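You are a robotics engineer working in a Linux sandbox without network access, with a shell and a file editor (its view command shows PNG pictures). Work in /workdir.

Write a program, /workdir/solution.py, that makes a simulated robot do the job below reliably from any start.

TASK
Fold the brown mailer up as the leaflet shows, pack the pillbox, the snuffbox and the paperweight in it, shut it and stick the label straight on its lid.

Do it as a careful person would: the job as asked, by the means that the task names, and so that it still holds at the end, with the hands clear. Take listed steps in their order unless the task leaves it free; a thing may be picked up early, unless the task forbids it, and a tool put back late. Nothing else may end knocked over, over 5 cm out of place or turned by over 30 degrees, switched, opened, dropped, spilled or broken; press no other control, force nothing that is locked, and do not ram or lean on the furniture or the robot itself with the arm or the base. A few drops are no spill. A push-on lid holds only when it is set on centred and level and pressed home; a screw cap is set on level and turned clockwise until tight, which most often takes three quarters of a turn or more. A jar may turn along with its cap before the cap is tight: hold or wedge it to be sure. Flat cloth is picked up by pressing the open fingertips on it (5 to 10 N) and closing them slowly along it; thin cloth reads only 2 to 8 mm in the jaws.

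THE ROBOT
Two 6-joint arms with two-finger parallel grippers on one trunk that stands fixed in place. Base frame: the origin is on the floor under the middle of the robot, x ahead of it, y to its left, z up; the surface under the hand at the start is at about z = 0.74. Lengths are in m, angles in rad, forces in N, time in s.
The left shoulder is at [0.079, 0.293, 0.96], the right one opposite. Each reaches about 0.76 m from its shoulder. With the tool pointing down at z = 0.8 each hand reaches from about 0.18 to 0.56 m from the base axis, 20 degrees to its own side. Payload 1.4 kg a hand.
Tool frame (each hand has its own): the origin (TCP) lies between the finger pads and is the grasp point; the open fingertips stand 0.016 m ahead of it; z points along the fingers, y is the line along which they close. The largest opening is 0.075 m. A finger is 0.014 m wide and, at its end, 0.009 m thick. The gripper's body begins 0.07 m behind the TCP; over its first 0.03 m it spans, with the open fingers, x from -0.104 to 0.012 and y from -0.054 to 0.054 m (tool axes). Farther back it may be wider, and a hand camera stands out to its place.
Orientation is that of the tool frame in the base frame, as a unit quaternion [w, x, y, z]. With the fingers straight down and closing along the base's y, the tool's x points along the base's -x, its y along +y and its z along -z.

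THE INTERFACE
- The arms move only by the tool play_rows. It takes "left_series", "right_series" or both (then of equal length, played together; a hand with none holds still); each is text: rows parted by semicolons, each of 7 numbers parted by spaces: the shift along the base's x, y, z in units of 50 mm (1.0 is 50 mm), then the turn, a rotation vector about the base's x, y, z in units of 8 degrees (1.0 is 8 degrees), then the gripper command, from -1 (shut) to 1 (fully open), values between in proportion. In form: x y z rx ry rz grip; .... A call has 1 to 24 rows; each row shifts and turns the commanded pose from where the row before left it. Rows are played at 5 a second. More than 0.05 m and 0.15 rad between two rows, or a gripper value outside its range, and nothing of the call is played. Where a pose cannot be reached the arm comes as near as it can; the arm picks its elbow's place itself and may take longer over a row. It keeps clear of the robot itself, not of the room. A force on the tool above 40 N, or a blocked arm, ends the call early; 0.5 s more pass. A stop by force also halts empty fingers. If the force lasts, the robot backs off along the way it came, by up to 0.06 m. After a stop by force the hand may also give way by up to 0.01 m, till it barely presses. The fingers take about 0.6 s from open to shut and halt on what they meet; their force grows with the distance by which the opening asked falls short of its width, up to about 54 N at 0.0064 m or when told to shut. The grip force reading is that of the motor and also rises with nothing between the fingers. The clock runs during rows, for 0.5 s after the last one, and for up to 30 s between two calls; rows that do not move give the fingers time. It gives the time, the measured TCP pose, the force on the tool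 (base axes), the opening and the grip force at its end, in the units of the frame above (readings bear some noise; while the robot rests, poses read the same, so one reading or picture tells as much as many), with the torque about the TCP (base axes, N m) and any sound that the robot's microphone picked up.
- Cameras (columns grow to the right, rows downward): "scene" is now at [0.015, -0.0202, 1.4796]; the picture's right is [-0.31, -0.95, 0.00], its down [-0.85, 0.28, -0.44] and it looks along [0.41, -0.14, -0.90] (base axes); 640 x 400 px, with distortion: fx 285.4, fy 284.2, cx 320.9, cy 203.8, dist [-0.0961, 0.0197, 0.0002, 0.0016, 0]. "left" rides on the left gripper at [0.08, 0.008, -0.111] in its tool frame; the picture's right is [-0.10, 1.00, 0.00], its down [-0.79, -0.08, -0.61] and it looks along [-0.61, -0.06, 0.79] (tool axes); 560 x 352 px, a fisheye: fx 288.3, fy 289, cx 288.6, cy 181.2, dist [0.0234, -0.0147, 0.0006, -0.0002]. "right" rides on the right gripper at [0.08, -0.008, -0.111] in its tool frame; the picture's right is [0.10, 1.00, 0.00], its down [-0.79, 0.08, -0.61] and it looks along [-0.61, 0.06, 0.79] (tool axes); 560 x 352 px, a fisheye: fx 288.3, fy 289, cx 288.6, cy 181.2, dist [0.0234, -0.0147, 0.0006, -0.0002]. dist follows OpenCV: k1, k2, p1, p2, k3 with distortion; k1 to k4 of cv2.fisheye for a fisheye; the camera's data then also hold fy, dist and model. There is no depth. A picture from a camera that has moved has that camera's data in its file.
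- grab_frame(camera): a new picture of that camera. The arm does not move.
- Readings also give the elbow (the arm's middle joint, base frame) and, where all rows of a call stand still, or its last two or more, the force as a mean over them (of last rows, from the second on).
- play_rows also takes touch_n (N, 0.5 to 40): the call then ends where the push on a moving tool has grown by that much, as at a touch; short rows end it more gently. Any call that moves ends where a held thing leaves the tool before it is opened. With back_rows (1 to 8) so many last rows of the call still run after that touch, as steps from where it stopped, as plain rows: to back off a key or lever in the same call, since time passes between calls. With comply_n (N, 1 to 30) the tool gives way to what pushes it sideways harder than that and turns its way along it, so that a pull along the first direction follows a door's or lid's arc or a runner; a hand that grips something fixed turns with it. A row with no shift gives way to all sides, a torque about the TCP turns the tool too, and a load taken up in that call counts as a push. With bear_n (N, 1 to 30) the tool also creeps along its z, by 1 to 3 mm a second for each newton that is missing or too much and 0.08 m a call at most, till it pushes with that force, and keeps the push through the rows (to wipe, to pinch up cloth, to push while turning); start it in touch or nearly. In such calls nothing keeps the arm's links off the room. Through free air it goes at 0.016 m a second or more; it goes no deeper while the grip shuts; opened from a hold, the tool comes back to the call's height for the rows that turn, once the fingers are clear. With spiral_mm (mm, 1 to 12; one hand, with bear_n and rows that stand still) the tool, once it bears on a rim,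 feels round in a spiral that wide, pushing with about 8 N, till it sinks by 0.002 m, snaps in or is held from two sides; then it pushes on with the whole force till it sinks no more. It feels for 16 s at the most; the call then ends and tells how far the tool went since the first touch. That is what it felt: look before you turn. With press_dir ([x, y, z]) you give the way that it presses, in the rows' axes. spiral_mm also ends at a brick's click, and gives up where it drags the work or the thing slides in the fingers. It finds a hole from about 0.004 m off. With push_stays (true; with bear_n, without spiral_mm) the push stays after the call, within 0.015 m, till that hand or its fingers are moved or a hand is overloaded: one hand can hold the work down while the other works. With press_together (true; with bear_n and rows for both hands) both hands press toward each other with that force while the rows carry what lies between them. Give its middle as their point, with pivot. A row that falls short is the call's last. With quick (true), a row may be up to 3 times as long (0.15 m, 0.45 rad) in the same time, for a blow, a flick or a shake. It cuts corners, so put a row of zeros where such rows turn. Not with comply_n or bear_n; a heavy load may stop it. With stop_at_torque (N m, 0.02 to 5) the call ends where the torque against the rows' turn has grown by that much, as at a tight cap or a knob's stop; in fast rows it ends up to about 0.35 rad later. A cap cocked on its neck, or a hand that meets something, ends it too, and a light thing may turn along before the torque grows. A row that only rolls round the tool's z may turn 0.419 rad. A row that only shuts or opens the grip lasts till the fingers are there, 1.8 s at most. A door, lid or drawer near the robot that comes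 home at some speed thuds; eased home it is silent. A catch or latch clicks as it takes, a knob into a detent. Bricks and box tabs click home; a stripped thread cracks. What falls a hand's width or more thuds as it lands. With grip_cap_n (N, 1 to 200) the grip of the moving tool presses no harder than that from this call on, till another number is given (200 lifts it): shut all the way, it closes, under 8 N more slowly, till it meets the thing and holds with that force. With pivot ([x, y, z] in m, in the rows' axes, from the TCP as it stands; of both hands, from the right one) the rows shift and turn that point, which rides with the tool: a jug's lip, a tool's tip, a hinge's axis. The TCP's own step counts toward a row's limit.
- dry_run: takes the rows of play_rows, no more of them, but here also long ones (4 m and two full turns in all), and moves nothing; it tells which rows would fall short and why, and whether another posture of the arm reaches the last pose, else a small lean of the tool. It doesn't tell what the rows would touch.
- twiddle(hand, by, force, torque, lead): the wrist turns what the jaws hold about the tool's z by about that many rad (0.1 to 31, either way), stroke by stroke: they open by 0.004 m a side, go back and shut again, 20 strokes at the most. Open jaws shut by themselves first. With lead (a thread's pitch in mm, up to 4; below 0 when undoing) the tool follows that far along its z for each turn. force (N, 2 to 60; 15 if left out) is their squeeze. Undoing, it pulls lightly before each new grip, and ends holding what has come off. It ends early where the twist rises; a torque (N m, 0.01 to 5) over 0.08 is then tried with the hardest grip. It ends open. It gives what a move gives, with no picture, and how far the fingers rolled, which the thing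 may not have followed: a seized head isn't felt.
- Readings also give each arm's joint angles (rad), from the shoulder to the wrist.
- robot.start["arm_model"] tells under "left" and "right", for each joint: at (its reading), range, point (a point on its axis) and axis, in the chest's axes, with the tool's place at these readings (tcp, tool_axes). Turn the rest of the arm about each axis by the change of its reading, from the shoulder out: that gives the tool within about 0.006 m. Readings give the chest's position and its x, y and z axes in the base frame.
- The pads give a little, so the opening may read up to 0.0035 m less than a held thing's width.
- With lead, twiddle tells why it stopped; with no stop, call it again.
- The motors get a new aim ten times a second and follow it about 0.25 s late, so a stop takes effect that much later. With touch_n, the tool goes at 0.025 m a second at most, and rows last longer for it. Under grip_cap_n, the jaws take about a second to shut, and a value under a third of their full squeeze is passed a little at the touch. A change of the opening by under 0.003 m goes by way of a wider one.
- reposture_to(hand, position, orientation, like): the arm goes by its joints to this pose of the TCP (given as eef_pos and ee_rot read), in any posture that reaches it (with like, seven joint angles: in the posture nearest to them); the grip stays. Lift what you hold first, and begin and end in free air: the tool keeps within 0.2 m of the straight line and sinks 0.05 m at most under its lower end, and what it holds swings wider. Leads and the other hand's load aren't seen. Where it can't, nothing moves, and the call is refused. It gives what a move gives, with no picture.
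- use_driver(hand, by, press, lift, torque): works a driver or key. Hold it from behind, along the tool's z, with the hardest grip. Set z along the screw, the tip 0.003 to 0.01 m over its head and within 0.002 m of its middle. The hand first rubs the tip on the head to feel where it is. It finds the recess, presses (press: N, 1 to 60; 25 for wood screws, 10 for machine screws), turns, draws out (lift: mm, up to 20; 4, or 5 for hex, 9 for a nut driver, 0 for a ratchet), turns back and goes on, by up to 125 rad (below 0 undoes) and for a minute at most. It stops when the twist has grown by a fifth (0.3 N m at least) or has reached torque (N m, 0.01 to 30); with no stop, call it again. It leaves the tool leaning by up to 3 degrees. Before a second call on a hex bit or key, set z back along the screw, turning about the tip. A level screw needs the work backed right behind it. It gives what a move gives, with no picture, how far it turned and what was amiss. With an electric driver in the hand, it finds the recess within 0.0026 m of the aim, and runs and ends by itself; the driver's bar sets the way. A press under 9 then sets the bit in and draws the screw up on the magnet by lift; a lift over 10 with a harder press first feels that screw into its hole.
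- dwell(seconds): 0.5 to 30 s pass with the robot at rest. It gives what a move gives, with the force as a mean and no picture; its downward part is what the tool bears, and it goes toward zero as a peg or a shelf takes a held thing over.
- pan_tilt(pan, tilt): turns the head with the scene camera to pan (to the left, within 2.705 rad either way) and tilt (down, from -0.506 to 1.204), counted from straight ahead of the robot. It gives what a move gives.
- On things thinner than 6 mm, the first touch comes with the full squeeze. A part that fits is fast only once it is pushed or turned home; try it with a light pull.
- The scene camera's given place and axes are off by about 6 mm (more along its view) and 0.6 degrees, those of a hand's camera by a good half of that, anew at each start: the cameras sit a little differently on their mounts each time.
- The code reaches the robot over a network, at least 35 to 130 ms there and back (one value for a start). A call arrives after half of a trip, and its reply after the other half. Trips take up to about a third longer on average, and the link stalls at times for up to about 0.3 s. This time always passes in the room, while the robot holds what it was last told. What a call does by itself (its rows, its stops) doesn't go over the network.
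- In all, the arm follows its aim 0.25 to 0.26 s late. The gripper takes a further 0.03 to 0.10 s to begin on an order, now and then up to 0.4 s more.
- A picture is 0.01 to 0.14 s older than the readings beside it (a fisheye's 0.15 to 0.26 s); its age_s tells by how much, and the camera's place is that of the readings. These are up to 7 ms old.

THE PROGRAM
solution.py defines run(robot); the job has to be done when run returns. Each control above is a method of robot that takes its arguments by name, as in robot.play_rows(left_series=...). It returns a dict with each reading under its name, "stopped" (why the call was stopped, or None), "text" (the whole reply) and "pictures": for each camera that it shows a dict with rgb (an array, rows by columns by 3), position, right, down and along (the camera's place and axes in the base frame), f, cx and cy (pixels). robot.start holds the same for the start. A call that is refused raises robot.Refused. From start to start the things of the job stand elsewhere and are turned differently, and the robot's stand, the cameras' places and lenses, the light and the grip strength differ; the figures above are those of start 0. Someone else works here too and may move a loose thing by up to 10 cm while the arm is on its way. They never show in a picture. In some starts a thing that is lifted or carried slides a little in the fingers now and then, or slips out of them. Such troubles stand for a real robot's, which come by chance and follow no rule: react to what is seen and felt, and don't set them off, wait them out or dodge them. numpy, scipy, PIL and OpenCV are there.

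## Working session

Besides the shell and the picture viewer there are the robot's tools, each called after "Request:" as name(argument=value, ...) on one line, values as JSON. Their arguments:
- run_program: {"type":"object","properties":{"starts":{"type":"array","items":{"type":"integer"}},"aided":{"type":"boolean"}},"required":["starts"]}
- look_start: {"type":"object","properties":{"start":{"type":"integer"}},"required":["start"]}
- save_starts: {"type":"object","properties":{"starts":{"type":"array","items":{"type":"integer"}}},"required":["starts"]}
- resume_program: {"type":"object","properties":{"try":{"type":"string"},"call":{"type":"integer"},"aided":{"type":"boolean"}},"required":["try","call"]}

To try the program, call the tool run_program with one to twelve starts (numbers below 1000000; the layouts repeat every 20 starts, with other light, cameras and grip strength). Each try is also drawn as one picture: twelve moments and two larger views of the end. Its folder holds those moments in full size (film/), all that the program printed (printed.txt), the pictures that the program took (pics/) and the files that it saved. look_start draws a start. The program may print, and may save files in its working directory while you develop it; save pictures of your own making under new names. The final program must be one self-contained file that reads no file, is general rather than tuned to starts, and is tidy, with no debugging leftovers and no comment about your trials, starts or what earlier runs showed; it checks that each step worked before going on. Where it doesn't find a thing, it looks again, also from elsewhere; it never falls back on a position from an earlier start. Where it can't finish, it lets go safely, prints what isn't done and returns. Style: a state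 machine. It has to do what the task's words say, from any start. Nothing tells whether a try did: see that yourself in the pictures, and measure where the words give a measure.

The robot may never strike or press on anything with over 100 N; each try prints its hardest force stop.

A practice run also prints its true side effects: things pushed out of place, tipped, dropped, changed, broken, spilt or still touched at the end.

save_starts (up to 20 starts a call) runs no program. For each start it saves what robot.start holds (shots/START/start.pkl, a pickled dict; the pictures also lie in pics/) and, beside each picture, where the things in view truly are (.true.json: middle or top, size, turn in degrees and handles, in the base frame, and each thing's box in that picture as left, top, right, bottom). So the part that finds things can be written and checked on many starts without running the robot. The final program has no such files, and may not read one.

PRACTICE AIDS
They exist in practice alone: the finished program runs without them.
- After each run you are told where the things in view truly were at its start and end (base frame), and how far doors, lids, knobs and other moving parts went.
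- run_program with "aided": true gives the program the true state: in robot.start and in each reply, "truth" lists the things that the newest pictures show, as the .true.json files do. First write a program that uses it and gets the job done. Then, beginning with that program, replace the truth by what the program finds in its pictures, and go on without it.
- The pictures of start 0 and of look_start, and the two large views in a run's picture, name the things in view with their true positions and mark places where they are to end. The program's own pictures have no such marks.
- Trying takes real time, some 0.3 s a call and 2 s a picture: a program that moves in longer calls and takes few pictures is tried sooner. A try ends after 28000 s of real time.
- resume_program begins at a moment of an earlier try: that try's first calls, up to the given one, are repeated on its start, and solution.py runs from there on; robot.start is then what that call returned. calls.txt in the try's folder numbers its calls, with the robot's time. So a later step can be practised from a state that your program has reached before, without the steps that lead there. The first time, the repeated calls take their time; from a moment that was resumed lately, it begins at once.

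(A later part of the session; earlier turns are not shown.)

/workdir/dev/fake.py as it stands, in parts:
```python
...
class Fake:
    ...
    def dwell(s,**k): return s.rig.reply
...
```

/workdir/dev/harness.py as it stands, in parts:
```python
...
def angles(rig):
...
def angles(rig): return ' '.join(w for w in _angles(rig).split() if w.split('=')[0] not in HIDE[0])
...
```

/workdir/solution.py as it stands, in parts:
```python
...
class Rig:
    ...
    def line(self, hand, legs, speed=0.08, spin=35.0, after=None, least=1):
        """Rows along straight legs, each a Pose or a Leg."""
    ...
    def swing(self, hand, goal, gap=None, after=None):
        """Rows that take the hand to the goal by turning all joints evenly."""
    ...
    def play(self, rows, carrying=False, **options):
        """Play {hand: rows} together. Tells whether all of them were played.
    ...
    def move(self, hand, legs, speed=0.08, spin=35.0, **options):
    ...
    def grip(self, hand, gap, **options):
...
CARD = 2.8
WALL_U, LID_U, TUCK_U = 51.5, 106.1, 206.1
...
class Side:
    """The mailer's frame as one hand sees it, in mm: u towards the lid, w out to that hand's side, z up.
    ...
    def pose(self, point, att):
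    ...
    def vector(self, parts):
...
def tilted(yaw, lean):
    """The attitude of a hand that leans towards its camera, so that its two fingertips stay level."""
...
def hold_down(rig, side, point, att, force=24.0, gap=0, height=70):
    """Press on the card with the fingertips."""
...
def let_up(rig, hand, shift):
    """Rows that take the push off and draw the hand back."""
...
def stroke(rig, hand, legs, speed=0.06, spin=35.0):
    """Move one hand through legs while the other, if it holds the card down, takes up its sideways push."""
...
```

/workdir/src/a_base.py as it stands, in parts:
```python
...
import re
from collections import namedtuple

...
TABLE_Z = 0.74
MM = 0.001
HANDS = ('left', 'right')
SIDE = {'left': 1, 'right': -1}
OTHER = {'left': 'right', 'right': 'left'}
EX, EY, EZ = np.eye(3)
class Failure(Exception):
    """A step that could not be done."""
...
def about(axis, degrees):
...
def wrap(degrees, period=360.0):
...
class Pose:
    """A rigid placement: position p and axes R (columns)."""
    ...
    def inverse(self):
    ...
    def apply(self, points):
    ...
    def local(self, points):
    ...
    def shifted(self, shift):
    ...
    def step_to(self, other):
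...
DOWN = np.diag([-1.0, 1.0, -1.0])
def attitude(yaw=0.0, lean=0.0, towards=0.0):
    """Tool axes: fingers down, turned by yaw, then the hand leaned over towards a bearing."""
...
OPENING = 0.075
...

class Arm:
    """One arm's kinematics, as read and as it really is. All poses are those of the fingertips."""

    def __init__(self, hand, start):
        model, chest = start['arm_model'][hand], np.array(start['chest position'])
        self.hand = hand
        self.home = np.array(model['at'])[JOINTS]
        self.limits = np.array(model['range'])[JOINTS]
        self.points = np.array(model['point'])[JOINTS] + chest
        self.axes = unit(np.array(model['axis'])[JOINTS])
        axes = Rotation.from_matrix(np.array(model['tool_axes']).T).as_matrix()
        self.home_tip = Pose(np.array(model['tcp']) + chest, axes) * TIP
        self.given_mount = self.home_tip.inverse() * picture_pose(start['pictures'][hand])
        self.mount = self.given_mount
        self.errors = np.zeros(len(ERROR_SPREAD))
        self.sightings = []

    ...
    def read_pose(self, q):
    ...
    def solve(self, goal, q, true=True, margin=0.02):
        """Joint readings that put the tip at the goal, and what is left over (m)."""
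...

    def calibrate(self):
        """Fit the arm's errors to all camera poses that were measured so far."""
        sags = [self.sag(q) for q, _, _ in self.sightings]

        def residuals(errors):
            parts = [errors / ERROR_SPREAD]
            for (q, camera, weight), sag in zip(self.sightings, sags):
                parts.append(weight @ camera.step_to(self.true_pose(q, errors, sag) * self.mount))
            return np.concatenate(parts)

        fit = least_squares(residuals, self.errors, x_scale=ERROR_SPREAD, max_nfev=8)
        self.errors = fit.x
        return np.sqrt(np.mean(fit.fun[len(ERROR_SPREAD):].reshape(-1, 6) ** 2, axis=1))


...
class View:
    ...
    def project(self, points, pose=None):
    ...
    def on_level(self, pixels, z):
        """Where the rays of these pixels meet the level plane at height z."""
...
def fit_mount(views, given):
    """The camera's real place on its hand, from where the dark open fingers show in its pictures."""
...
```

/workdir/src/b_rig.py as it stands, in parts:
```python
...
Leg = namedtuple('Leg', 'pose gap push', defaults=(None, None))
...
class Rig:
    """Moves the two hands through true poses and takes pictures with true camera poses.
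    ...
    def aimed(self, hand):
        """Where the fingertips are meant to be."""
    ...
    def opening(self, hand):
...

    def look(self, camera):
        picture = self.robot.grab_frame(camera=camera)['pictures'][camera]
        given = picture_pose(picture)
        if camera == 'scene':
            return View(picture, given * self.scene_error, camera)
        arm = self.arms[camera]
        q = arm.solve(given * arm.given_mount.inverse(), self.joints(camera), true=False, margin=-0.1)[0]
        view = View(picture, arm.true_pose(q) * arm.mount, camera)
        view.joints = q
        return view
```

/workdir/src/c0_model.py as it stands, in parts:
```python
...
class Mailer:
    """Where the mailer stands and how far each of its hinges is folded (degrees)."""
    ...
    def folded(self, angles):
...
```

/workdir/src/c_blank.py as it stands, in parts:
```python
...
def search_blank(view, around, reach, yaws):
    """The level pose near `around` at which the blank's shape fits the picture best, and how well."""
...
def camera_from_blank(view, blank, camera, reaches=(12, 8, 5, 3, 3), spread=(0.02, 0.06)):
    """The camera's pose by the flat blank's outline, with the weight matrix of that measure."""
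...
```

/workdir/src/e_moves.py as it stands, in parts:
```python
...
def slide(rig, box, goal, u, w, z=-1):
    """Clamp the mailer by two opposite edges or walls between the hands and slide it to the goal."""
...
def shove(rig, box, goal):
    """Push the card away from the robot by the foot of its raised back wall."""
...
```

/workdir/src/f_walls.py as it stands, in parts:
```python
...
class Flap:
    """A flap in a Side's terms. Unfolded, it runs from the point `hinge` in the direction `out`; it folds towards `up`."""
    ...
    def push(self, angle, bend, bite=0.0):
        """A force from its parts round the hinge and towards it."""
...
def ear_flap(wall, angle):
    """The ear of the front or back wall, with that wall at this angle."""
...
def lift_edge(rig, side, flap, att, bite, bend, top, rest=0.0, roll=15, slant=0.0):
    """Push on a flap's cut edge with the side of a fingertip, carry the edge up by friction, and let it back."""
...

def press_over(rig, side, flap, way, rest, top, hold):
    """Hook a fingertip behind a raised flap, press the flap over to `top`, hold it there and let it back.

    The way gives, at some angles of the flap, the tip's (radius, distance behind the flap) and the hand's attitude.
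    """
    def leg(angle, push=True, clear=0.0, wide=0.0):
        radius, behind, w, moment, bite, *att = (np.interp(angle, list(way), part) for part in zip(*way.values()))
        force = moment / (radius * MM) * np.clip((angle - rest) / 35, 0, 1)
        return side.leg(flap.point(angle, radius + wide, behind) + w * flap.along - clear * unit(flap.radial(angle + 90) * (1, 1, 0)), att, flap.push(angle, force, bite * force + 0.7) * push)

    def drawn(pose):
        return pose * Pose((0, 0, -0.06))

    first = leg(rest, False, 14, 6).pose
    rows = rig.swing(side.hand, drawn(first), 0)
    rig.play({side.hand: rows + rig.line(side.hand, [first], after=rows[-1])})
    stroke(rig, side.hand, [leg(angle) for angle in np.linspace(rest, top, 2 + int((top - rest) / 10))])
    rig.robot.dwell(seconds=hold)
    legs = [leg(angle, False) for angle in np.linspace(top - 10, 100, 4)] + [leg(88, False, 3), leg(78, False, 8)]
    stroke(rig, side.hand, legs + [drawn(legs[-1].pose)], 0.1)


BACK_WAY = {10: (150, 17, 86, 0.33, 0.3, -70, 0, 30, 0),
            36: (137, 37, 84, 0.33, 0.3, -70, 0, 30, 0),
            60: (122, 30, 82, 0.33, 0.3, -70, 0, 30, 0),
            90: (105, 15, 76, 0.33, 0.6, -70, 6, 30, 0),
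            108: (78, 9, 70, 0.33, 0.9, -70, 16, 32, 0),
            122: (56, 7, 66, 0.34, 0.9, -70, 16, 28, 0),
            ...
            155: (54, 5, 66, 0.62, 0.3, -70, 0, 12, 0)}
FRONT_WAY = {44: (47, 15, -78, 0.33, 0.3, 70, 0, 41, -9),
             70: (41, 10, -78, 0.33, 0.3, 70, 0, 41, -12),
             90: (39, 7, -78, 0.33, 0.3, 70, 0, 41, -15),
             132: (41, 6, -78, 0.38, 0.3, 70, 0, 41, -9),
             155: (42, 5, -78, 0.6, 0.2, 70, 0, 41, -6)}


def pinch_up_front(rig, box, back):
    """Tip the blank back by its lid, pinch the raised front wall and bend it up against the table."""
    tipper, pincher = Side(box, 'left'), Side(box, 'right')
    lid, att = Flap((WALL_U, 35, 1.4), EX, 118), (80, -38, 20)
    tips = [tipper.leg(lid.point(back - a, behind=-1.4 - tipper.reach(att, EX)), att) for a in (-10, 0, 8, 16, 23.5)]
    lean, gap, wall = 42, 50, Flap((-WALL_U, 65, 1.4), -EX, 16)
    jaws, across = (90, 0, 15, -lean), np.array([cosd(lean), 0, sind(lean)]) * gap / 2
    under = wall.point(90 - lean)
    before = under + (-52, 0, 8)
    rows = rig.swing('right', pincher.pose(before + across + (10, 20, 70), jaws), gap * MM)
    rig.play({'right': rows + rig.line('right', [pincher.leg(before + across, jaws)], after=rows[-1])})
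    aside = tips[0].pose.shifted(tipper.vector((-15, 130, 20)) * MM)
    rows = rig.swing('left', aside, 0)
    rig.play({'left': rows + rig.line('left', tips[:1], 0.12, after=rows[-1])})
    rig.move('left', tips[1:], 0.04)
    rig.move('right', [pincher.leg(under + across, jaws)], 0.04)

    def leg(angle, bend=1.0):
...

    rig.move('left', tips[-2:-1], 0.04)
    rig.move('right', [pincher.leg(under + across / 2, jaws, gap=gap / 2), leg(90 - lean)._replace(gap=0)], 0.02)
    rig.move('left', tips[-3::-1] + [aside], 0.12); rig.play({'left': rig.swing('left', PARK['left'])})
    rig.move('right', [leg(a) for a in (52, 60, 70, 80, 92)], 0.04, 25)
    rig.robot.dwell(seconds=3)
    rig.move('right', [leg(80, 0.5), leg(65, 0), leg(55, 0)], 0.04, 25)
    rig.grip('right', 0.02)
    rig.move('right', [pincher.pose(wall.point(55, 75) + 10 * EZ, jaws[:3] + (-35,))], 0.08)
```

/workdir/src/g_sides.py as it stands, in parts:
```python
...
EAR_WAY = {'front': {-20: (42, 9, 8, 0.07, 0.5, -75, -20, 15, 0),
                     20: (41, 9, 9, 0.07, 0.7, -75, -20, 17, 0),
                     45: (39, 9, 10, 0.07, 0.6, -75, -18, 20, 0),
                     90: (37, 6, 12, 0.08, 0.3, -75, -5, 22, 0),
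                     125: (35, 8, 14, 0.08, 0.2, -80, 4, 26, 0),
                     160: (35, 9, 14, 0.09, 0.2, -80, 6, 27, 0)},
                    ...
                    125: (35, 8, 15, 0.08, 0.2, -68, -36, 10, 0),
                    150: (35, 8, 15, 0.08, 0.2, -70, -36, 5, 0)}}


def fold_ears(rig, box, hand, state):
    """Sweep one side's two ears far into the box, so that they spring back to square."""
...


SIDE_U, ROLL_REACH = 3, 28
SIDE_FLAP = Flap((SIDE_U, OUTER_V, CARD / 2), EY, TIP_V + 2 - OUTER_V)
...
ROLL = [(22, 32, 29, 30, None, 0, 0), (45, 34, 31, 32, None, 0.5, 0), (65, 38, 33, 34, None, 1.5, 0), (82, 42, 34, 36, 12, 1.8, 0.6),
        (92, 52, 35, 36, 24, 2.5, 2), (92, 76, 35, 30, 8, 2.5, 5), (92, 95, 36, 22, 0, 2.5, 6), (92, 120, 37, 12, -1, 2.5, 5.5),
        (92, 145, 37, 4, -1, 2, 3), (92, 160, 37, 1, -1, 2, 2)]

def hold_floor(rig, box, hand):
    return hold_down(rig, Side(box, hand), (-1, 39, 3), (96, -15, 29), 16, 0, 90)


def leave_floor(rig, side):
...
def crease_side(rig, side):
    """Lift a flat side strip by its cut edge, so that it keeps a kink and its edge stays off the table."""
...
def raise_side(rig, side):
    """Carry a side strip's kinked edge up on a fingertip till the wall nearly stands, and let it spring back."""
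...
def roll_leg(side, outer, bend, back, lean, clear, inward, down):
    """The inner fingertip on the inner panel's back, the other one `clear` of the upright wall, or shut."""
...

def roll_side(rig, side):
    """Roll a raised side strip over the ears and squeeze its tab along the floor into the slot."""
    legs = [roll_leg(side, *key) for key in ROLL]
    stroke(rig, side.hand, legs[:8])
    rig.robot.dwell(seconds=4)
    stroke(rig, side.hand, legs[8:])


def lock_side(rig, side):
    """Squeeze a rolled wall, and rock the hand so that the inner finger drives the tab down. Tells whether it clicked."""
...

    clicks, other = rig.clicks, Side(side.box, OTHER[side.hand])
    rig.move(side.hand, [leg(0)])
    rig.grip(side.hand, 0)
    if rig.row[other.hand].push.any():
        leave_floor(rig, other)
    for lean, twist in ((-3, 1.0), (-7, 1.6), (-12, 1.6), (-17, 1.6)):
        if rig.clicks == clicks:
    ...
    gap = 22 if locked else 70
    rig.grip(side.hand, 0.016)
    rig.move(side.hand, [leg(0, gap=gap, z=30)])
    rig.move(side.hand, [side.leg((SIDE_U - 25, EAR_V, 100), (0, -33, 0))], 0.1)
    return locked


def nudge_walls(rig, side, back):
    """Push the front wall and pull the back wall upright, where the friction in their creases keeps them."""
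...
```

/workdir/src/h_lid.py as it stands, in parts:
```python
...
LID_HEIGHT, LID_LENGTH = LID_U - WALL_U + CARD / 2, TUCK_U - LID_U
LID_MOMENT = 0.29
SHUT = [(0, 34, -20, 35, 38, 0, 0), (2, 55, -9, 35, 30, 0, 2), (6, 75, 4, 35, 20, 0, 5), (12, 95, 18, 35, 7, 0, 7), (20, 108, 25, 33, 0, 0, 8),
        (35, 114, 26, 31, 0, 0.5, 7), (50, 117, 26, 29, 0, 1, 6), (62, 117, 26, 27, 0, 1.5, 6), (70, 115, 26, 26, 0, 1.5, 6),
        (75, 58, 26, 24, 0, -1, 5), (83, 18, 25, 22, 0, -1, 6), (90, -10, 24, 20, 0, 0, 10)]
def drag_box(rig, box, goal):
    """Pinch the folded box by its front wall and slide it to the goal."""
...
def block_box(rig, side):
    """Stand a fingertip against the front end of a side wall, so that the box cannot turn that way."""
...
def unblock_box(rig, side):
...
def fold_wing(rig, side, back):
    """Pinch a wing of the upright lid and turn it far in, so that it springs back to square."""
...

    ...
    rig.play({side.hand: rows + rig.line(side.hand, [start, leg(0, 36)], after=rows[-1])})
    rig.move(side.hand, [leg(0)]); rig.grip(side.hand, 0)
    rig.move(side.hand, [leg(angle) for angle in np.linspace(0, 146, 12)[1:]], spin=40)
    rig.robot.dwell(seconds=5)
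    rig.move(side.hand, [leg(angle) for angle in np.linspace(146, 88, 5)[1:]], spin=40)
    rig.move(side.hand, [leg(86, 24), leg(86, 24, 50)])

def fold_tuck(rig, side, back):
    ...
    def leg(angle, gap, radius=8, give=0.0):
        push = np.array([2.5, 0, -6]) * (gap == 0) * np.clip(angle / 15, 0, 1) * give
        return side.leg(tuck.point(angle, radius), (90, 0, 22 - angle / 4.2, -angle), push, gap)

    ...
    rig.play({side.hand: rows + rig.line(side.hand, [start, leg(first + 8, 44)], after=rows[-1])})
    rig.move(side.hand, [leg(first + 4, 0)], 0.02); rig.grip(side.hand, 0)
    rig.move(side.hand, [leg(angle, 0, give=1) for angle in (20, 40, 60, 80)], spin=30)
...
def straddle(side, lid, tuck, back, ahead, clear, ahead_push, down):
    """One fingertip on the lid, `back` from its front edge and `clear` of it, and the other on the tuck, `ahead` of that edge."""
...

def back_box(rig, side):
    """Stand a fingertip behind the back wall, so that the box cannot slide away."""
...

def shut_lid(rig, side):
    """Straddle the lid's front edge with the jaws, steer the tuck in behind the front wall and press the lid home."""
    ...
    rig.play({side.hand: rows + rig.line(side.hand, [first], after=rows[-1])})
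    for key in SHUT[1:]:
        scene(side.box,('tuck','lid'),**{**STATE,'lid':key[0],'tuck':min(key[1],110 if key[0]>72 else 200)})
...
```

```bash
cd /workdir; python3 - <<'E'
def sub(path,pairs):
    s=open(path).read()
    for a,b in pairs:
        assert a in s,(path,a)
        s=s.replace(a,b)
    open(path,'w').write(s)
sub('src/a_base.py',[("""

class Arm:""","""

def lattice(xs, ys, zs):
    return np.array(np.meshgrid(xs, ys, zs)).reshape(3, -1).T * MM


HAND_HULL = np.vstack([lattice(np.linspace(-104, 12, 5), (-54, 0, 54), (-86, -116)), lattice((62, 98), (-22, 22), (-108, -146)),
                       lattice((-77, -44, -11), (-33, 0, 33), (-145, -170, -210))])
FINGER_HULL = np.vstack([lattice((-6, 6), (0, 7), 0), lattice((-22, -8, 7), (0, 8), -21), lattice((-42, -17, 9), (0, 16), -45),
                         lattice((-72, -30, 11), (0, 28), -80)])
TRUNK_X, TRUNK_Z = 0.165, 0.855


def finger_hull(gap):
    one = FINGER_HULL + gap / 2 * EY
    return np.vstack([one, one * (1, -1, 1)])


class Arm:"""),
("""    def calibrate(self):""","""    def room(self, pose):
        \"\"\"How far (m) the hand is, at this pose, from the joints' limits, the robot's trunk and the table.\"\"\"
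        q, miss = self.solve(pose, self.home)
        hull = self.read_pose(q).apply(HAND_HULL)
        return min(0.12 * np.minimum(q - self.limits[:, 0], self.limits[:, 1] - q).min() - 10 * miss,
                   np.maximum(hull[:, 0] - TRUNK_X, hull[:, 2] - TRUNK_Z).min(), pose.apply(HAND_HULL)[:, 2].min() - TABLE_Z - 0.004)

    def calibrate(self):""")])
sub('src/f_walls.py',[("""def press_over(""",'''def lift_back(rig, mailer):
    """Hold the floor down and lift lid and back wall by the edge of a wing, till the wall keeps a bend."""
    left, right = mailer.side('left'), mailer.side('right')
    att, wing, rest = (-45, -12, 15), Flap((WALL_U, 104, CARD / 2), EX, 143), mailer['back']
    rows = rig.swing('right', right.pose((150, 200, 120), att), 0)
    rig.play({'right': rows + rig.swing('right', right.pose((212, 104, 60), att), after=rows[-1])})
    hold_down(rig, left, (0, 0, 3), (90, -18, 25))
    if rest < 5:
        lift_edge(rig, right, wing, att, 6, 2.5, 36, slant=-1.5)
    lift_edge(rig, right, wing, att, 4, 2.5, 74, max(rest, 8), slant=-1.2)
    rig.move('right', [right.pose((190, 170, 130), att)], 0.12)
    rig.play({'left': let_up(rig, 'left', (0, 0.03, 0.06))})


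def press_over('''),
("""FRONT_WAY = {44: (47, 15, -78, 0.33, 0.3, 70, 0, 41, -9),
             70: (41, 10, -78, 0.33, 0.3, 70, 0, 41, -12),
             90: (39, 7, -78, 0.33, 0.3, 70, 0, 41, -15),
             132: (41, 6, -78, 0.38, 0.3, 70, 0, 41, -9),
             155: (42, 5, -78, 0.6, 0.2, 70, 0, 41, -6)}
""",'''FRONT_WAY = {44: (47, 15, -78, 0.33, 0.1, 70, 0, 41, -9),
             70: (43, 10, -78, 0.33, 0.1, 70, 0, 41, -12),
             90: (42, 7, -78, 0.33, 0.15, 70, 0, 41, -15),
             132: (44, 6, -78, 0.38, 0.2, 70, 0, 41, -9),
             155: (45, 5, -78, 0.6, 0.2, 70, 0, 41, -6)}


def press_back(rig, mailer):
    """Fold the back wall far over the floor, so that it springs back to upright."""
    hold_down(rig, mailer.side('left'), (-10, 172, 3), tilted(92, 42), 22, 60)
    press_over(rig, mailer.side('right'), Flap((WALL_U, 0, CARD / 2), EX, 143), BACK_WAY, mailer['back'], 160, 8)
    rig.play({'left': let_up(rig, 'left', (0, 0.03, 0.08))})


def press_front(rig, mailer):
    """Fold the front wall far over the floor, so that it springs back to upright."""
    right, att = mailer.side('right'), (70, 0, 41)
    hold_down(rig, mailer.side('left'), (-8, 182, 3), tilted(92, 36), 22, 60)
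    rig.play({'right': rig.swing('right', right.pose((-110, 40, 130), att), 0)})
    press_over(rig, right, Flap((-WALL_U, 0, CARD / 2), -EX, 55.2), FRONT_WAY, mailer['front'] - 3, 160, 10)
    rig.play({'left': let_up(rig, 'left', (0, 0.03, 0.08))})
    rig.move('right', [right.pose((-110, 60, 140), att)], 0.12)
'''),
("def pinch_up_front(rig, box, back):","def lift_front(rig, mailer):"),
("tipper, pincher = Side(box, 'left'), Side(box, 'right')","tipper, pincher, back = mailer.side('left'), mailer.side('right'), min(mailer['back'], 82)"),
("rig.move('left', tips[-3::-1] + [aside], 0.12); rig.play","rig.move('left', tips[-3::-1] + [aside], 0.12)\n    rig.play"),
])
s=open('src/g_sides.py').read()
a,b=s.index('def fold_ears'),s.index('SIDE_U, ROLL_REACH')
s=s[:a]+'''def fold_ears(rig, mailer, hand, walls):
    """Sweep one side's ears of these walls far into the box, so that they spring back to square."""
    side = mailer.side(hand)
    hold_down(rig, mailer.side(OTHER[hand]), (-3, 180, 3), tilted(108, 10), 18, 50)
    for wall in walls:
        press_over(rig, side, ear_flap(wall, min(mailer[wall], EAR_WALL[wall])), EAR_WAY[wall], mailer[f'{hand} {wall} ear'], EAR_TOP[wall], 5)
        rig.move(hand, [side.pose((-40, 190, 130), (-30, -10, 25))], 0.15)
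    rig.play({OTHER[hand]: let_up(rig, OTHER[hand], 0.09 * EZ)})


'''+s[b:]
s=s.replace("""150: (35, 8, 15, 0.08, 0.2, -70, -36, 5, 0)}}
""","""150: (35, 8, 15, 0.08, 0.2, -70, -36, 5, 0)}}
EAR_TOP, EAR_WALL = {'front': 132, 'back': 142}, {'front': 90, 'back': 80}
""")
open('src/g_sides.py','w').write(s)
sub('src/g_sides.py',[("""def hold_floor(rig, box, hand):
    return hold_down(rig, Side(box, hand), (-1, 39, 3), (96, -15, 29), 16, 0, 90)
""",'''def hold_floor(rig, side):
    hold_down(rig, side, (-1, 39, 3), (96, -15, 29), 16, 0, 90)
'''),
("""    legs = [roll_leg(side, *key) for key in ROLL]
    stroke(rig, side.hand, legs[:8])
    rig.robot.dwell(seconds=4)
    stroke(rig, side.hand, legs[8:])
""","""    legs = [roll_leg(side, *key) for key in ROLL[4 * again:]]
    first = legs[0].pose.shifted(side.vector((0, 25, -6) if again else (0, 12, 0)) * MM)
    rows = rig.swing(side.hand, first * Pose((0, 0, -0.07)), 0.07 * again)
    rig.play({side.hand: rows + rig.line(side.hand, [first], after=rows[-1])})
    stroke(rig, side.hand, legs[:-2])
    rig.robot.dwell(seconds=4)
    stroke(rig, side.hand, legs[-2:])
"""),("def roll_side(rig, side):","def roll_side(rig, side, again):"),
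("""    if rig.row[other.hand].push.any():
        leave_floor(rig, other)
""","""    leave_floor(rig, other)
"""),
("""    rig.grip(side.hand, 0.016)
    rig.move(side.hand, [leg(0, gap=gap, z=30)])
""","""    rig.grip(side.hand, 0, grip_cap_n=22)
    rig.move(side.hand, [leg(-3, 4)])
    rig.grip(side.hand, 0.016)
    rig.move(side.hand, [leg(0, gap=gap, z=30)], grip_cap_n=200)
""")])
s=open('src/h_lid.py').read()
a,b=s.index('def back_box'),s.index('def shut_lid')
s=s[:a]+s[b:]
a,b=s.index("    for key in SHUT[1:]:"),s.index("    rig.robot.dwell(seconds=5)\n    rig.play({side.hand: let_up(rig, side.hand, 0.06")
s=s[:a]+"    rig.move(side.hand, [straddle(side, *key) for key in SHUT[1:]], 0.05)\n"+s[b:]
open('src/h_lid.py','w').write(s)
sub('src/h_lid.py',[("LID_MOMENT = 0.29\n","WING_TOP = 151\n"),("np.linspace(0, 146, 12)","np.linspace(0, WING_TOP, 12)"),("np.linspace(146, 88, 5)","np.linspace(WING_TOP, 92, 5)"),
("[leg(86, 24), leg(86, 24, 50)]","[leg(89, 24), leg(89, 24, 50)]"),
("rig.move(side.hand, [leg(0)]); rig.grip(side.hand, 0)","rig.move(side.hand, [leg(0)])\n    rig.grip(side.hand, 0)"),
("0.02); rig.grip","0.02)\n    rig.grip"),("(90, 0, 22 - angle / 4.2, -angle)","(90, 0, 22, -angle)")])
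E
cat runs/064*/solution.py | sed -n '/^def run/,$p' | head -40;  cat runs/069*/solution.py | sed -n '/^def run/,$p' | head -40; cat runs/076*/solution.py | sed -n '/^def run/,$p' | head -40;  cat runs/081*/solution.py | sed -n '/^def run/,$p' | head -20; cat runs/082*/solution.py | sed -n '/^def run/,$p' | head -20
```

```text
def run(robot):
    rig,kw=restore(robot,'/workdir/runs/062_start16/p8.pkl'); box=goal=kw['box']
    state={'back':88,'front':85,'right back ear':88,'left back ear':88,'right front ear':92,'left front ear':92}; scene(box,**state)
    side=Side(box,'right')
    roll_side(rig,side); 
    state.update({'right outer':90,'right top':90,'right inner':90}); scene(box,**state)
    press_side(rig,side)
    rig.play({'left': let_up(rig, 'left', 0.12 * EZ)}); park(rig); box=truebox(rig)
    checkpoint(rig,'p10',box=box)
    hold_floor(rig,box,'right'); side=Side(box,'left')
    crease_side(rig,side); raise_side(rig,side); roll_side(rig,side); 
    state.update({'left outer':90,'left top':90,'left inner':90}); scene(box,**state)
    press_side(rig,side)
    rig.play({'right': let_up(rig, 'right', 0.12 * EZ)}); park(rig); box=truebox(rig)
    checkpoint(rig,'p11',box=box)
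def run(robot):
    rig,kw=restore(robot,'/workdir/runs/062_start16/p8.pkl'); box=goal=kw['box']
    state={'back':88,'front':85,'right back ear':88,'left back ear':88,'right front ear':92,'left front ear':92}
    for hand in ('right','left'):
        scene(box,**state); side=Side(box,hand)
        if hand=='left':
            hold_floor(rig,box,'right'); crease_side(rig,side); raise_side(rig,side)
        roll_side(rig,side)
        state.update({hand+' outer':90,hand+' top':90,hand+' inner':90}); scene(box,(hand+' outer',hand+' top',hand+' inner'),**state)
        print(lock_side(rig,side))
        park(rig); box=truebox(rig); checkpoint(rig,'p10'+hand,box=box)
def run(robot):
    HIDE[0]='RBe LBe RFe LFe Ri Li Ro Lo Rt Lt'.split()
    rig,kw=restore(robot,'/workdir/runs/069_start16/p10left.pkl'); state=STATE; park(rig); box=truebox(rig)
    for h in HANDS: state.update({h+' back ear':90,h+' front ear':90,h+' outer':90,h+' top':90,h+' inner':90})
    scene(box,(),**state); snap(rig,'scene','s0')
    for name,(x,y,yaw) in dict(pillbox=(0.295,0.306,-70),paperweight=(0.364,0.264,-40),snuffbox=(0.502,0.289,-133+180)).items():
        g=grasp_pose(np.array([x,y,TABLE_Z]),yaw,THINGS[name].place[2] if name!='snuffbox' else 29)
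        rig.play({'left':rig.swing('left',g*Pose((0.0,0,-0.07)),OPENING)}); rig.grip('left',OPENING); snap(rig,'left',name)
        print(pick(rig,name,g)); snap(rig,'left',name+'_held')
        print(pack(rig,name,box,yaw)); snap(rig,'left',name+'_put'); st(rig,box,'put')
        rig.move('left',[rig.aimed('left').shifted((-0.03,0.12,0.03))],0.15)
    park(rig); snap(rig,'scene','s1'); box=truebox(rig); print({n:(box.local(rig.robot.truth[n]['centre'])/MM,rig.robot.truth[n]['tilt']) for n in THINGS if n in rig.robot.truth} if not DRY else '')
    checkpoint(rig,'p11',box=box)
    for hand in ('left','right'):
        o=OTHER[hand]; scene(box,(o+' outer',),**state); side=Side(box,hand)
        block_box(rig,Side(box,o))
        scene(box,(o+' outer',hand+' wing',),**state)
        fold_wing(rig,side,87); st(rig,box,'wing')
        state[hand+' wing']=82; scene(box,(),**state)
        unblock_box(rig,Side(box,o)); park(rig); box=truebox(rig)
    checkpoint(rig,'p12',box=box)
def run(robot):
    rig,kw=restore(robot,'/workdir/runs/079_start16/p14.pkl'); box=kw['box']
    L=Pose.level(0.3455,-0.383,22,0.815)
    goal=Pose.level(0.40,0.0,30); slide(rig,box,goal,0,100,32); park(rig); box=goal if DRY else truebox(rig); st(rig,box,'turned'); checkpoint(rig,'p14',box=box)
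    hold=Hold('right',-90,-10)
    take_label(rig,L,hold,55)
    checkpoint(rig,'p15',box=box)
    place=box*Pose(np.array(LABEL_PLACE)*MM)
    rig.play({'right':rig.swing('right',label_pose(place,hold,8,70,55))}); lst(rig,place,'over')
    snap(rig,'scene','s')
    rig.play({'left':rig.swing('left',looking_at('left',place.p+(0,0,0.04),85,50,-95,0.25),OPENING)}); rig.grip('left',OPENING); snap(rig,'left','side')
    checkpoint(rig,'p16',box=box)
def run(robot):
    rig,kw=restore(robot,'/workdir/runs/079_start16/p14.pkl'); box=kw['box']
    L=Pose.level(0.3455,-0.383,22,0.815)
    goal=Pose.level(0.40,0.0,30); box=goal if DRY else truebox(rig); rig.robot.n=352; st(rig,box,'turned'); checkpoint(rig,'p14',box=box)
    hold=Hold('right',-90,-10)
    take_label(rig,L,hold,55)
    checkpoint(rig,'p15',box=box)
    place=box*Pose(np.array(LABEL_PLACE)*MM)
    rig.play({'right':rig.swing('right',label_pose(place,hold,8,70,55))}); lst(rig,place,'over')
    snap(rig,'scene','s')
    rig.play({'left':rig.swing('left',looking_at('left',place.p+(0,0,0.04),85,50,-95,0.25),OPENING)}); rig.grip('left',OPENING); snap(rig,'left','side')
    checkpoint(rig,'p16',box=box)
```

```bash
cd /workdir; cat > src/i_things.py <<'E'


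# ---------------------------------------------------------- things to pack

Thing = namedtuple('Thing', 'width length height place lean')
THINGS = {'pillbox': Thing(40, 40, 22, (8, -43), 35),
          'paperweight': Thing(38, 38, 23, (8, 43), 35),
          'snuffbox': Thing(34, 50, 22, (-12, 0), 29)}
GRASP_HEIGHT, SPARE_OPENING = 11 * MM, 26 * MM

Grasp = namedtuple('Grasp', 'yaw lean width')


def grasp_pose(spot, grasp):
    """The tip pose that has a thing standing on this spot between the left hand's pads."""
    return Pose(spot + GRASP_HEIGHT * EZ, attitude(grasp.yaw, grasp.lean, grasp.yaw + 180)) * Pose((0, 0, 6 * MM))


def clearance(pose, gap, spots):
    """How far the hand stays from things standing on these spots."""
    points = pose.apply(np.vstack([finger_hull(gap), HAND_HULL]))
    return min((np.maximum(np.linalg.norm((points - spot)[:, :2], axis=1) - 0.028, points[:, 2] - spot[2] - 0.026).min() for spot in spots), default=1.0)


def choose_grasp(rig, name, spot, others, packing):
    """The most roomy grasp of a thing, or None. For packing, it has to suit the thing's place in the box."""
    thing, arm, best = THINGS[name], rig.arms['left'], (0.0, None)
    if thing.width == thing.length:
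        ways = [(yaw, thing.width) for yaw in range(-105, 61, 15)]
    else:
        ways = [(wrap(spot.yaw + 90 * k), thing.width if k % 2 else thing.length) for k in range(4) if k % 2 or not packing]
    for yaw, width in ways:
        for lean in [thing.lean] if packing else [30, 15, 0, 40]:
            grasp = Grasp(yaw, lean, width * MM)
            pose = grasp_pose(spot.p, grasp)
            room = min(arm.room(pose), arm.room(pose.shifted(0.06 * EZ)), 2 * clearance(pose, grasp.width + SPARE_OPENING, others), 0.025)
            score = room - 0.008 - 0.00004 * abs(yaw + 15) - 0.00005 * abs(lean - 30) - 0.004 * (width > thing.width)
            if score > best[0]:
                best = score, grasp
    return best[1]


def pick(rig, spot, grasp):
    """Grasp a thing from just above it and lift it a little. Tells whether it is in the hand."""
    pose = grasp_pose(spot, grasp)
    above = Leg(pose.shifted(0.035 * EZ), min(grasp.width + SPARE_OPENING, OPENING))
    if rig.move('left', [above, pose], 0.07):
        rig.grip('left', 0)
        if holds(rig, grasp) and rig.move('left', [pose.shifted(0.036 * EZ)], 0.06, carrying=True) and holds(rig, grasp):
            return True
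    rig.grip('left', above.gap)
    rig.move('left', [above])
    return False


def holds(rig, grasp):
    return abs(rig.opening('left') + 0.0015 - grasp.width) < 0.004


def carry(rig, grasp, way):
    """Carry the held thing along the way, let it go at the end and draw the hand up. Tells whether it got there."""
    if not (rig.move('left', way[:-1], 0.12, carrying=True) and holds(rig, grasp)):
        return False
    rig.move('left', way[-1:], 0.05, carrying=True)
    rig.grip('left', grasp.width + 0.007)
    rig.move('left', way[-2:-1])
    return True


def set_aside(rig, name, grasp, spot):
    """Carry the held thing low over the table to a spot, and leave it turned as packing needs it."""
    goal = grasp_pose(spot, grasp._replace(yaw=-15 if grasp.width <= THINGS[name].width * MM else -90))
    return carry(rig, grasp, [goal.shifted(0.036 * EZ), goal])


def pack(rig, name, grasp, box):
    """Carry the held thing over the left wall to its place in the box."""
    grasp = grasp._replace(yaw=box.yaw)
    goal = grasp_pose(box.apply(np.r_[THINGS[name].place, CARD] * MM), grasp)
    beside = grasp_pose(box.apply((-0.02, 0.17, 0.072)), grasp)
    packed = carry(rig, grasp, [beside, goal.shifted(box.R @ (-0.004, 0, 0.069)), goal])
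    rig.move('left', [beside.shifted(0.03 * EZ)], 0.15)
    return packed
E
cat > src/j_label.py <<'E'


# ---------------------------------------------------------------- the label

LABEL_LENGTH, LABEL_WIDTH, LABEL_Z, LABEL_DEPTH = 75, 50, TABLE_Z + 75 * MM, 8
LABEL_PLACE = np.array([2, -26, LID_HEIGHT + CARD / 2])
LAY_PITCH = 55
LAY = [(24.5, 50), (24.5, 41), (18, 30), (14, 20), (12.3, 13), (11.5, 8.5)]

Hold = namedtuple('Hold', 'roll slant pitch')


def label_pose(place, hold, along, up):
    """The tip pose for the right hand with the near end of a label between its jaws; `along` counts from that end."""
    axes = about(EY, -hold.pitch) @ attitude(hold.roll, hold.slant, 90)
    return place * Pose(np.array([along - LABEL_LENGTH / 2, 0, up]) * MM, axes)


def label_place(box):
    return box * Pose(LABEL_PLACE * MM)


def choose_hold(rig, label, box):
    """The most roomy way to hold the label, both on the feeder and over the lid."""
    arm, best = rig.arms['right'], (0.0, None)
    for roll in (-90, 90):
        for slant in range(-45, 46, 15):
            laying = Hold(roll, slant, LAY_PITCH)
            laid = min(arm.room(label_pose(label_place(box), laying, *key)) for key in (LAY[-1], (-35, 14), (8, 70)))
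            for pitch in (55, 65, 45, 35) if laid > best[0] else ():
                hold = laying._replace(pitch=pitch)
                room = min(laid, 0.025, *(arm.room(label_pose(label, hold, *key)) for key in ((-12, 5), (10, 4), (25, 90))))
                score = room - 0.0001 * abs(slant) - 0.0003 * abs(pitch - LAY_PITCH) - 0.003 * (roll > 0)
                if score > best[0]:
                    best = score, hold
    return best[1]


def take_label(rig, label, hold):
    """Pinch the label's free end and peel it off the feeder."""
    bend = (90 - hold.pitch) / 35

    def leg(along, up, gap=0):
        return Leg(label_pose(label, hold, along, up), gap * MM)

    start = leg(-12, 5 * bend, 30)
    rows = rig.swing('right', leg(-10, 60).pose, start.gap)
    rig.play({'right': rows + rig.line('right', [start], after=rows[-1])})
    rig.move('right', [leg(LABEL_DEPTH + 4 * bend, 3.7 * bend, 30)], 0.04)
    rig.move('right', [leg(LABEL_DEPTH + 4 * bend, 3.7 * bend, 20), leg(LABEL_DEPTH + bend, 4.7 * bend)], 0.008)
    rig.grip('right', 0)
    rig.move('right', [leg(14, 25), leg(25, 55), leg(25, 90)], 0.04)


def label_spot(along, aside=0):
    """A point over the label's place, in the left side's terms."""
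    return LABEL_PLACE + (along - LABEL_LENGTH / 2, aside, 1)


def lay_label(rig, box, hold):
    """Set the label's far end on the lid, lay the rest down, pin it with the other hand and draw the jaws off it."""
    place, left, att = label_place(box), Side(box, 'left'), (85, 8, 34)

    def leg(along, up, gap=0):
        return Leg(label_pose(place, hold._replace(pitch=LAY_PITCH), along, up), gap * MM)

    rig.move('right', [leg(*key) for key in LAY], 0.03)
    hold_down(rig, left, label_spot(66), att, 8, 0, 50)
    rig.move('left', [left.leg(label_spot(64) + 9 * EZ, att), left.leg(label_spot(47) + 10 * EZ, att), left.leg(label_spot(47), att, -10 * EZ)], 0.05)
    rig.move('right', [leg(12.5, 11.5, 8)], 0.01)
    rig.grip('right', 0.008)
    rig.move('right', [leg(-12, 11.5, 8)], 0.02)
    rig.move('right', [leg(-30, 14, 8), leg(-35, 50, 8)], 0.04)
    rig.play({'left': let_up(rig, 'left', 0.04 * EZ)})


def press_label(rig, box):
    """Dab the whole label down, from the part that sticks towards its ends."""
    left, att, legs = Side(box, 'left'), tilted(20, 12), []
    for gap, stops in ((3, (42, 30, 18, 6, 56, 69)), (29, (69, 56, 43, 30, 18, 6))):
        for along in stops:
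            over = left.leg(label_spot(along) + 9 * EZ, att, gap=gap)
            legs += [over, left.leg(label_spot(along), att, -8 * EZ), over]
    rows = rig.swing('left', legs[0].pose.shifted(0.04 * EZ), legs[0].gap)
    rig.play({'left': rows + rig.line('left', legs + [legs[-1].pose.shifted(0.06 * EZ)], 0.04, after=rows[-1])})
E
cat > src/k_job.py <<'E'


# -------------------------------------------------------- the state machine

FOLDING_X, BOXING_X, SHUTTING_X, LABELLING_YAW = 0.30, 0.412, 0.385, 30
FEEDER_REACH = 0.27
STRIP = ('outer', 'top', 'inner')


class Job:
    """Each state checks its goal against the latest survey, acts if it isn't met, and names the next state."""

    def __init__(self, robot):
        self.rig = Rig(robot)
        self.eyes = Eyes(self.rig)
        self.attempts = Counter()
        self.to_do = ['fold the mailer', 'pack the things', 'shut the mailer', 'stick the label']
        self.mailer, self.label, self.hold, self.middle = None, None, None, 0.0
        self.spots, self.locked, self.straightened = {}, set(), False

    def run(self, state=None):
        state = state or self.find_blank
        while state:
            state = state()

    def attempt(self, what, most):
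        self.attempts[what] += 1
        if self.attempts[what] > most:
            raise Failure(f'could not {what}')

    def survey(self, expected=None):
        """Look at the mailer again; `expected` names the hinges that were just worked on, with their likely angles."""
        self.mailer = self.eyes.survey(self.mailer, expected or {})

    def site(self, x, yaw=0):
        return Pose.level(x, self.middle, yaw)

    def stands_at(self, goal, along=0.012, across=0.02, turned=4):
        step = goal.step_to(self.mailer.pose)
        return abs(step[0]) < along and abs(step[1]) < across and abs(np.degrees(step[5])) < turned

    # ------------------------------------------------------- getting ready

    def find_blank(self):
        self.attempt('find the flat mailer', 4)
        park(self.rig)
        blank = self.eyes.find_blank(self.attempts['find the flat mailer'])
        if blank is None:
            return self.find_blank
        self.mailer = Mailer(blank)
        return self.calibrate

    def calibrate(self):
        for hand in HANDS:
            if not self.rig.arms[hand].sightings:
                self.attempt(f'calibrate the {hand} hand', 3)
                calibrate_hand(self.rig, hand, self.mailer.pose)
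                park(self.rig)
                blank = self.eyes.find_blank(1)
                if blank is None or np.linalg.norm(blank.step_to(self.mailer.pose)[[0, 1, 5]] * (1, 1, 0.2)) > 0.004:
                    self.rig.arms[hand].forget()
                    return self.find_blank
                return self.calibrate
        return self.find_label

    def find_label(self):
        self.attempt('find the label', 4)
        self.label = self.eyes.find_label(self.attempts['find the label'])
        if self.label is None:
            return self.find_label
        feeder = self.label.apply(lattice((-15, 105), (-59, 59), 0))
        self.middle = max(0.0, feeder[:, 1].max() + FEEDER_REACH)
        return self.clear_table

    def clear_table(self):
        """Set aside the things that stand where the mailer is to be folded."""
        self.spots = self.eyes.find_things(self.mailer, THINGS)
        crowding = [name for name, spot in self.spots.items() if in_the_way(spot.p, self.mailer.pose, self.middle)]
        if not crowding:
            self.survey()
            return self.centre_blank
        self.attempt('clear the table', 9)
        self.shift_thing(max(crowding, key=lambda name: self.spots[name].p[1]))
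        return self.clear_table

    def take_thing(self, name, packing):
        """Pick a thing up after a close look at it, and tell how it is held."""
        others = [spot.p for other, spot in self.spots.items() if other != name]
        for _ in range(3):
            grasp = choose_grasp(self.rig, name, self.spots[name], others, packing)
            if grasp is None:
                return None
            before, spot = self.spots[name], self.eyes.look_closely(name, self.spots[name], grasp)
            if spot is None:
                return None
            self.spots[name] = spot
            if np.linalg.norm(spot.p - before.p) < 0.008:
                grasp = choose_grasp(self.rig, name, spot, others, packing) if name == 'snuffbox' else grasp
                return grasp if grasp and pick(self.rig, spot.p, grasp) else None
        return None

    def shift_thing(self, name):
        free = free_spot(self.middle, self.mailer.pose, [spot.p for other, spot in self.spots.items() if other != name])
        grasp = self.take_thing(name, False)
        if grasp:
            set_aside(self.rig, name, grasp, free)
        self.rig.move('left', [self.rig.aimed('left').shifted(0.06 * EZ)], 0.12)

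    def centre_blank(self):
        if self.stands_at(self.site(FOLDING_X + 0.004)):
            return self.lift_back_wall
        self.attempt('slide the blank into place', 5)
        slide(self.rig, self.mailer.pose, self.site(FOLDING_X), 72, 143)
        self.survey()
        return self.centre_blank

    # --------------------------------------------------------------- folding

    def lift_back_wall(self):
        if self.mailer['back'] > 16:
            return self.raise_back_wall
        self.attempt('lift the back wall', 6)
        lift_back(self.rig, self.mailer)
        self.survey({'back': 26, 'lid': 0, 'right wing': 0})
        return self.centre_blank if self.mailer['back'] < 4 else self.lift_back_wall

    def raise_back_wall(self):
        if self.mailer['back'] > 74:
            return self.make_room
        self.attempt('raise the back wall', 4)
        press_back(self.rig, self.mailer)
        self.survey({'back': 85, 'lid': 0, 'tuck': 0, 'left back ear': -20, 'right back ear': -20})
        return self.raise_back_wall

    def make_room(self):
        """Move the mailer away from the robot, so that a hand fits in front of it."""
        goal = self.site(BOXING_X)
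        if self.stands_at(goal, 0.014, 0.025, 6):
            return self.lift_front_wall
        self.attempt('push the mailer away', 4)
        if self.stands_at(self.site(FOLDING_X), 0.04, 0.025, 6):
            shove(self.rig, self.mailer.pose, self.mailer.pose.shifted((goal.p[0] + 0.006 - self.mailer.pose.p[0], 0, 0)))
        else:
            slide(self.rig, self.mailer.pose, goal, -72, 143)
        self.survey()
        return self.make_room

    def lift_front_wall(self):
        if self.mailer['front'] > 36:
            return self.raise_front_wall
        self.attempt('lift the front wall', 4)
        lift_front(self.rig, self.mailer)
        self.survey({'front': 50, 'back': self.mailer['back']})
        return self.make_room if self.mailer['front'] < 4 else self.lift_front_wall

    def raise_front_wall(self):
        if self.mailer['front'] > 77:
            return self.fold_ears
        self.attempt('raise the front wall', 4)
        press_front(self.rig, self.mailer)
        self.survey({'front': 86, 'left front ear': -15, 'right front ear': -15})
        return self.raise_front_wall

    def fold_ears(self):
        for hand in ('right', 'left'):
            walls = [wall for wall in ('back', 'front') if self.mailer[f'{hand} {wall} ear'] < 74]
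            if walls:
                self.attempt(f'fold the {hand} ears', 4)
                fold_ears(self.rig, self.mailer, hand, walls)
                self.survey({f'{hand} {wall} ear': 86 for wall in walls})
                return self.fold_ears
        return self.fold_sides

    def fold_sides(self):
        hand = next((hand for hand in ('right', 'left') if hand not in self.locked), None)
        if hand is None:
            self.to_do.remove('fold the mailer')
            return self.pack_things
        rig, side, strip = self.rig, self.mailer.side(hand), [f'{hand} {name}' for name in STRIP]
        outer, top, inner = (self.mailer[name] for name in strip)
        self.attempt(f'roll in the {hand} wall', 10)
        hold_floor(rig, self.mailer.side(OTHER[hand]))
        if not self.straightened:
            self.straightened = True
            nudge_walls(rig, side, self.mailer['back'])
            expected = {'front': 87, 'back': 88}
        elif outer > 24:
            roll_side(rig, side, top + inner > 80)
            lock_side(rig, side)
            self.survey(dict(zip(strip, (90, 86, 94))))
            if self.mailer[strip[0]] > 82 and self.mailer[strip[1]] + self.mailer[strip[2]] > 165:
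                self.locked.add(hand)
            return self.fold_sides
        elif 2 * outer + top + inner > 8:
            raise_side(rig, side)
            expected = dict(zip(strip, (42, 23, 2)))
        else:
            crease_side(rig, side)
            expected = dict(zip(strip, (1, 18, 2)))
        leave_floor(rig, self.mailer.side(OTHER[hand]))
        self.survey(expected)
        return self.fold_sides

    # --------------------------------------------------------------- packing

    def pack_things(self):
        if not self.stands_at(self.site(BOXING_X), 0.02, 0.03, 8):
            self.attempt('set the box straight for packing', 4)
            drag_box(self.rig, self.mailer.pose, self.site(BOXING_X))
            self.survey()
            return self.pack_things
        self.spots = self.eyes.find_things(self.mailer, THINGS)
        left_out = [name for name, spot in self.spots.items() if not inside(spot.p, self.mailer.pose)]
        if not left_out:
            self.to_do.remove('pack the things')
            return self.place_box
        name = left_out[0]
        self.attempt(f'pack the {name}', 6)
        if choose_grasp(self.rig, name, self.spots[name], [self.spots[other].p for other in left_out[1:]], True):
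            grasp = self.take_thing(name, True)
            if grasp:
                pack(self.rig, name, grasp, self.mailer.pose)
        else:
            self.shift_thing(name)
        self.survey()
        return self.pack_things

    # -------------------------------------------------------------- shutting

    def place_box(self):
        goal = Pose.level(SHUTTING_X, 0, 0)
        if self.stands_at(goal, 0.012, 0.02, 5):
            return self.fold_wings
        self.attempt('set the box straight for shutting', 6)
        drag_box(self.rig, self.mailer.pose, goal)
        self.survey()
        return self.place_box

    def fold_wings(self):
        for hand in HANDS:
            if self.mailer[f'{hand} wing'] < 60:
                self.attempt(f'fold the {hand} wing', 3)
                block_box(self.rig, self.mailer.side(OTHER[hand]))
                fold_wing(self.rig, self.mailer.side(hand), self.mailer['back'] + self.mailer['lid'] / 2)
                unblock_box(self.rig, self.mailer.side(OTHER[hand]))
                self.survey({f'{hand} wing': 86, 'lid': self.mailer['lid']})
                return self.fold_wings
        return self.fold_tuck

    def fold_tuck(self):
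        if self.mailer['tuck'] > 32:
            return self.shut_lid
        self.attempt('fold the tuck', 3)
        fold_tuck(self.rig, self.mailer.side('right'), self.mailer['back'] + self.mailer['lid'] * 0.65)
        self.survey({'tuck': 50, 'lid': self.mailer['lid']})
        return self.fold_tuck

    def shut_lid(self):
        if self.mailer['back'] + self.mailer['lid'] > 175:
            self.to_do.remove('shut the mailer')
            return self.turn_box
        self.attempt('shut the lid', 3)
        shut_lid(self.rig, self.mailer.side('right'))
        self.survey({'lid': 90, 'tuck': 88})
        return self.shut_lid

    # ------------------------------------------------------------- labelling

    def turn_box(self):
        goal = Pose.level(0.40, 0, LABELLING_YAW)
        if self.stands_at(goal):
            return self.take_label
        self.attempt('turn the box for the label', 4)
        slide(self.rig, self.mailer.pose, goal, 0, 100, 32)
        self.survey()
        return self.turn_box

    def take_label(self):
        self.attempt('take the label', 4)
        park(self.rig)
        self.label = self.eyes.look_at_label(self.label)
        self.hold = choose_hold(self.rig, self.label, self.mailer.pose)
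        if self.hold is None:
            raise Failure('could not reach the label')
        take_label(self.rig, self.label, self.hold)
        return self.stick_label

    def stick_label(self):
        rig, box = self.rig, self.mailer.pose
        rig.play({'right': rig.swing('right', label_pose(label_place(box), self.hold._replace(pitch=LAY_PITCH), 8, 70))})
        lay_label(rig, box, self.hold)
        rig.play({'right': rig.swing('right', PARK['right'])})
        press_label(rig, box)
        self.survey()
        self.to_do.remove('stick the label')
        park(rig)
        return None
E
cat > src/d_calib.py <<'E'


# ------------------------------------------------------------- calibration

PARK = {'left': Pose((0.24, 0.40, 0.97), DOWN), 'right': Pose((0.24, -0.40, 0.97), DOWN)}
CALIBRATION_VIEWS = [(0, 0, 0, 0.30), (45, 25, -90, 0.27), (90, 0, 0, 0.29), (70, 30, 180, 0.25),
                     (0, 30, -90, 0.25), (-60, 30, -120, 0.26), (-70, 10, -90, 0.28), (20, 15, 150, 0.27)]


def park(rig):
    rig.play({hand: rig.swing(hand, PARK[hand]) for hand in HANDS})


def looking_at(hand, target, yaw, lean, towards, distance):
    """The tip pose that has the target in its camera's view; angles are given for the right hand."""
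    R = attitude(-SIDE[hand] * yaw, lean, -SIDE[hand] * towards)
    return Pose(target - R @ (np.array([-0.42, 0, 0.907]) * distance + (0.08, 0, -0.127)), R)


def calibrate_hand(rig, hand, blank):
    """Find an arm's errors and its camera's mount by looking at the flat blank from several sides."""
    arm, views = rig.arms[hand], []
    target = blank.apply((0.05, 0.04 * SIDE[hand], 0))
    target[0] = np.clip(target[0], 0.35, 0.42)
    for spec in CALIBRATION_VIEWS:
        pose = looking_at(hand, target, *spec)
        pose.p[0] = max(pose.p[0], 0.28)
        if arm.room(pose) < 0:
            continue
        rig.play({hand: rig.swing(hand, pose, OPENING)})
        view = rig.look(hand, steady=True)
        views.append(view)
        seen, _ = search_blank(view, blank, 0.045, blank.yaw + np.arange(-8, 9, 2))
        camera, weight = camera_from_blank(view, blank, blank * seen.inverse() * view.pose)
        if camera is not None:
            arm.sightings.append((view.joints, camera, weight))
            arm.calibrate()
    arm.mount = fit_mount(views, arm.given_mount)
    if len(arm.sightings) < 5 or arm.calibrate().max() > 3:
        arm.forget()
E
python3 - <<'E'
def sub(path,pairs):
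    s=open(path).read()
    for a,b in pairs:
        assert a in s,(path,a)
        s=s.replace(a,b)
    open(path,'w').write(s)
sub('src/a_base.py',[("import namedtuple","import Counter, namedtuple"),
("""        self.mount = self.given_mount
        self.errors""","""        self.forget()

    def forget(self):
        self.mount = self.given_mount
        self.errors""")])
sub('src/b_rig.py',[("""    def look(self, camera):
""","""    def look(self, camera, steady=False):
        if steady:
            self.grip(camera, self.row[camera].gap)
""")])
E
cat > src/j_zeyes.py <<'E'


# ------------------------------------------------------------------ looking

def watch_pose(box, hand):
    """A pose from which a hand's camera has the whole mailer in view."""
    level = Pose.level(max(box.p[0], 0.345), box.p[1], np.clip(box.yaw, -8, 8))
    return Side(level, hand).pose((-70, 160, 220), (25, -8, 22))


def inside(spot, box):
    u, v, _ = box.local(spot) / MM
    return abs(u) < 42 and abs(v) < 82


def in_the_way(spot, blank, middle):
    return spot[1] < max(middle, blank.p[1]) + 0.27


def free_spot(middle, blank, others):
    return max((np.array([x, middle + y, TABLE_Z]) for x in (0.44, 0.52) for y in (0.30, 0.38)),
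               key=lambda spot: min([np.linalg.norm(spot - other) for other in others] + [0.08]))


class Eyes:
    """Finds the things of the job in the cameras' pictures."""

    def __init__(self, rig):
        self.rig = rig

    def find_blank(self, attempt):
        """The flat blank's pose by the scene camera, which is set right by it."""
        rig = self.rig
        rig.robot.pan_tilt(pan=(0, -0.25, 0.25, 0)[attempt % 4 - 1], tilt=1.12)
        view = rig.look('scene')
        blank, fit = search_blank(view, Pose.level(0.32, 0, 0), 0.27, np.arange(-48, 49, 4))
        for reaches in ((12, 8, 5, 3), (4, 3, 3)):
            camera, _ = camera_from_blank(view, blank, view.pose, reaches, (0.02, 0.03))
            if camera is None:
                return None
            seen = view.pose * camera.inverse() * blank
            blank = Pose.level(*view.on_level(view.project(seen.p)[None], TABLE_Z)[0, :2], seen.yaw)
        camera, _ = camera_from_blank(view, blank, view.pose, (4, 3, 3), (0.006, 0.01))
        if camera is None:
            return None
        rig.scene_error = rig.scene_error * view.pose.inverse() * camera
        return blank

    def watch(self, box):
        """Pictures of the mailer from both hands and the head."""
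        rig = self.rig
        rig.play({hand: rig.swing(hand, watch_pose(box, hand), OPENING) for hand in HANDS})
        return [rig.look('scene'), rig.look('left', steady=True), rig.look('right')]
E
```

```text
(no output)
```

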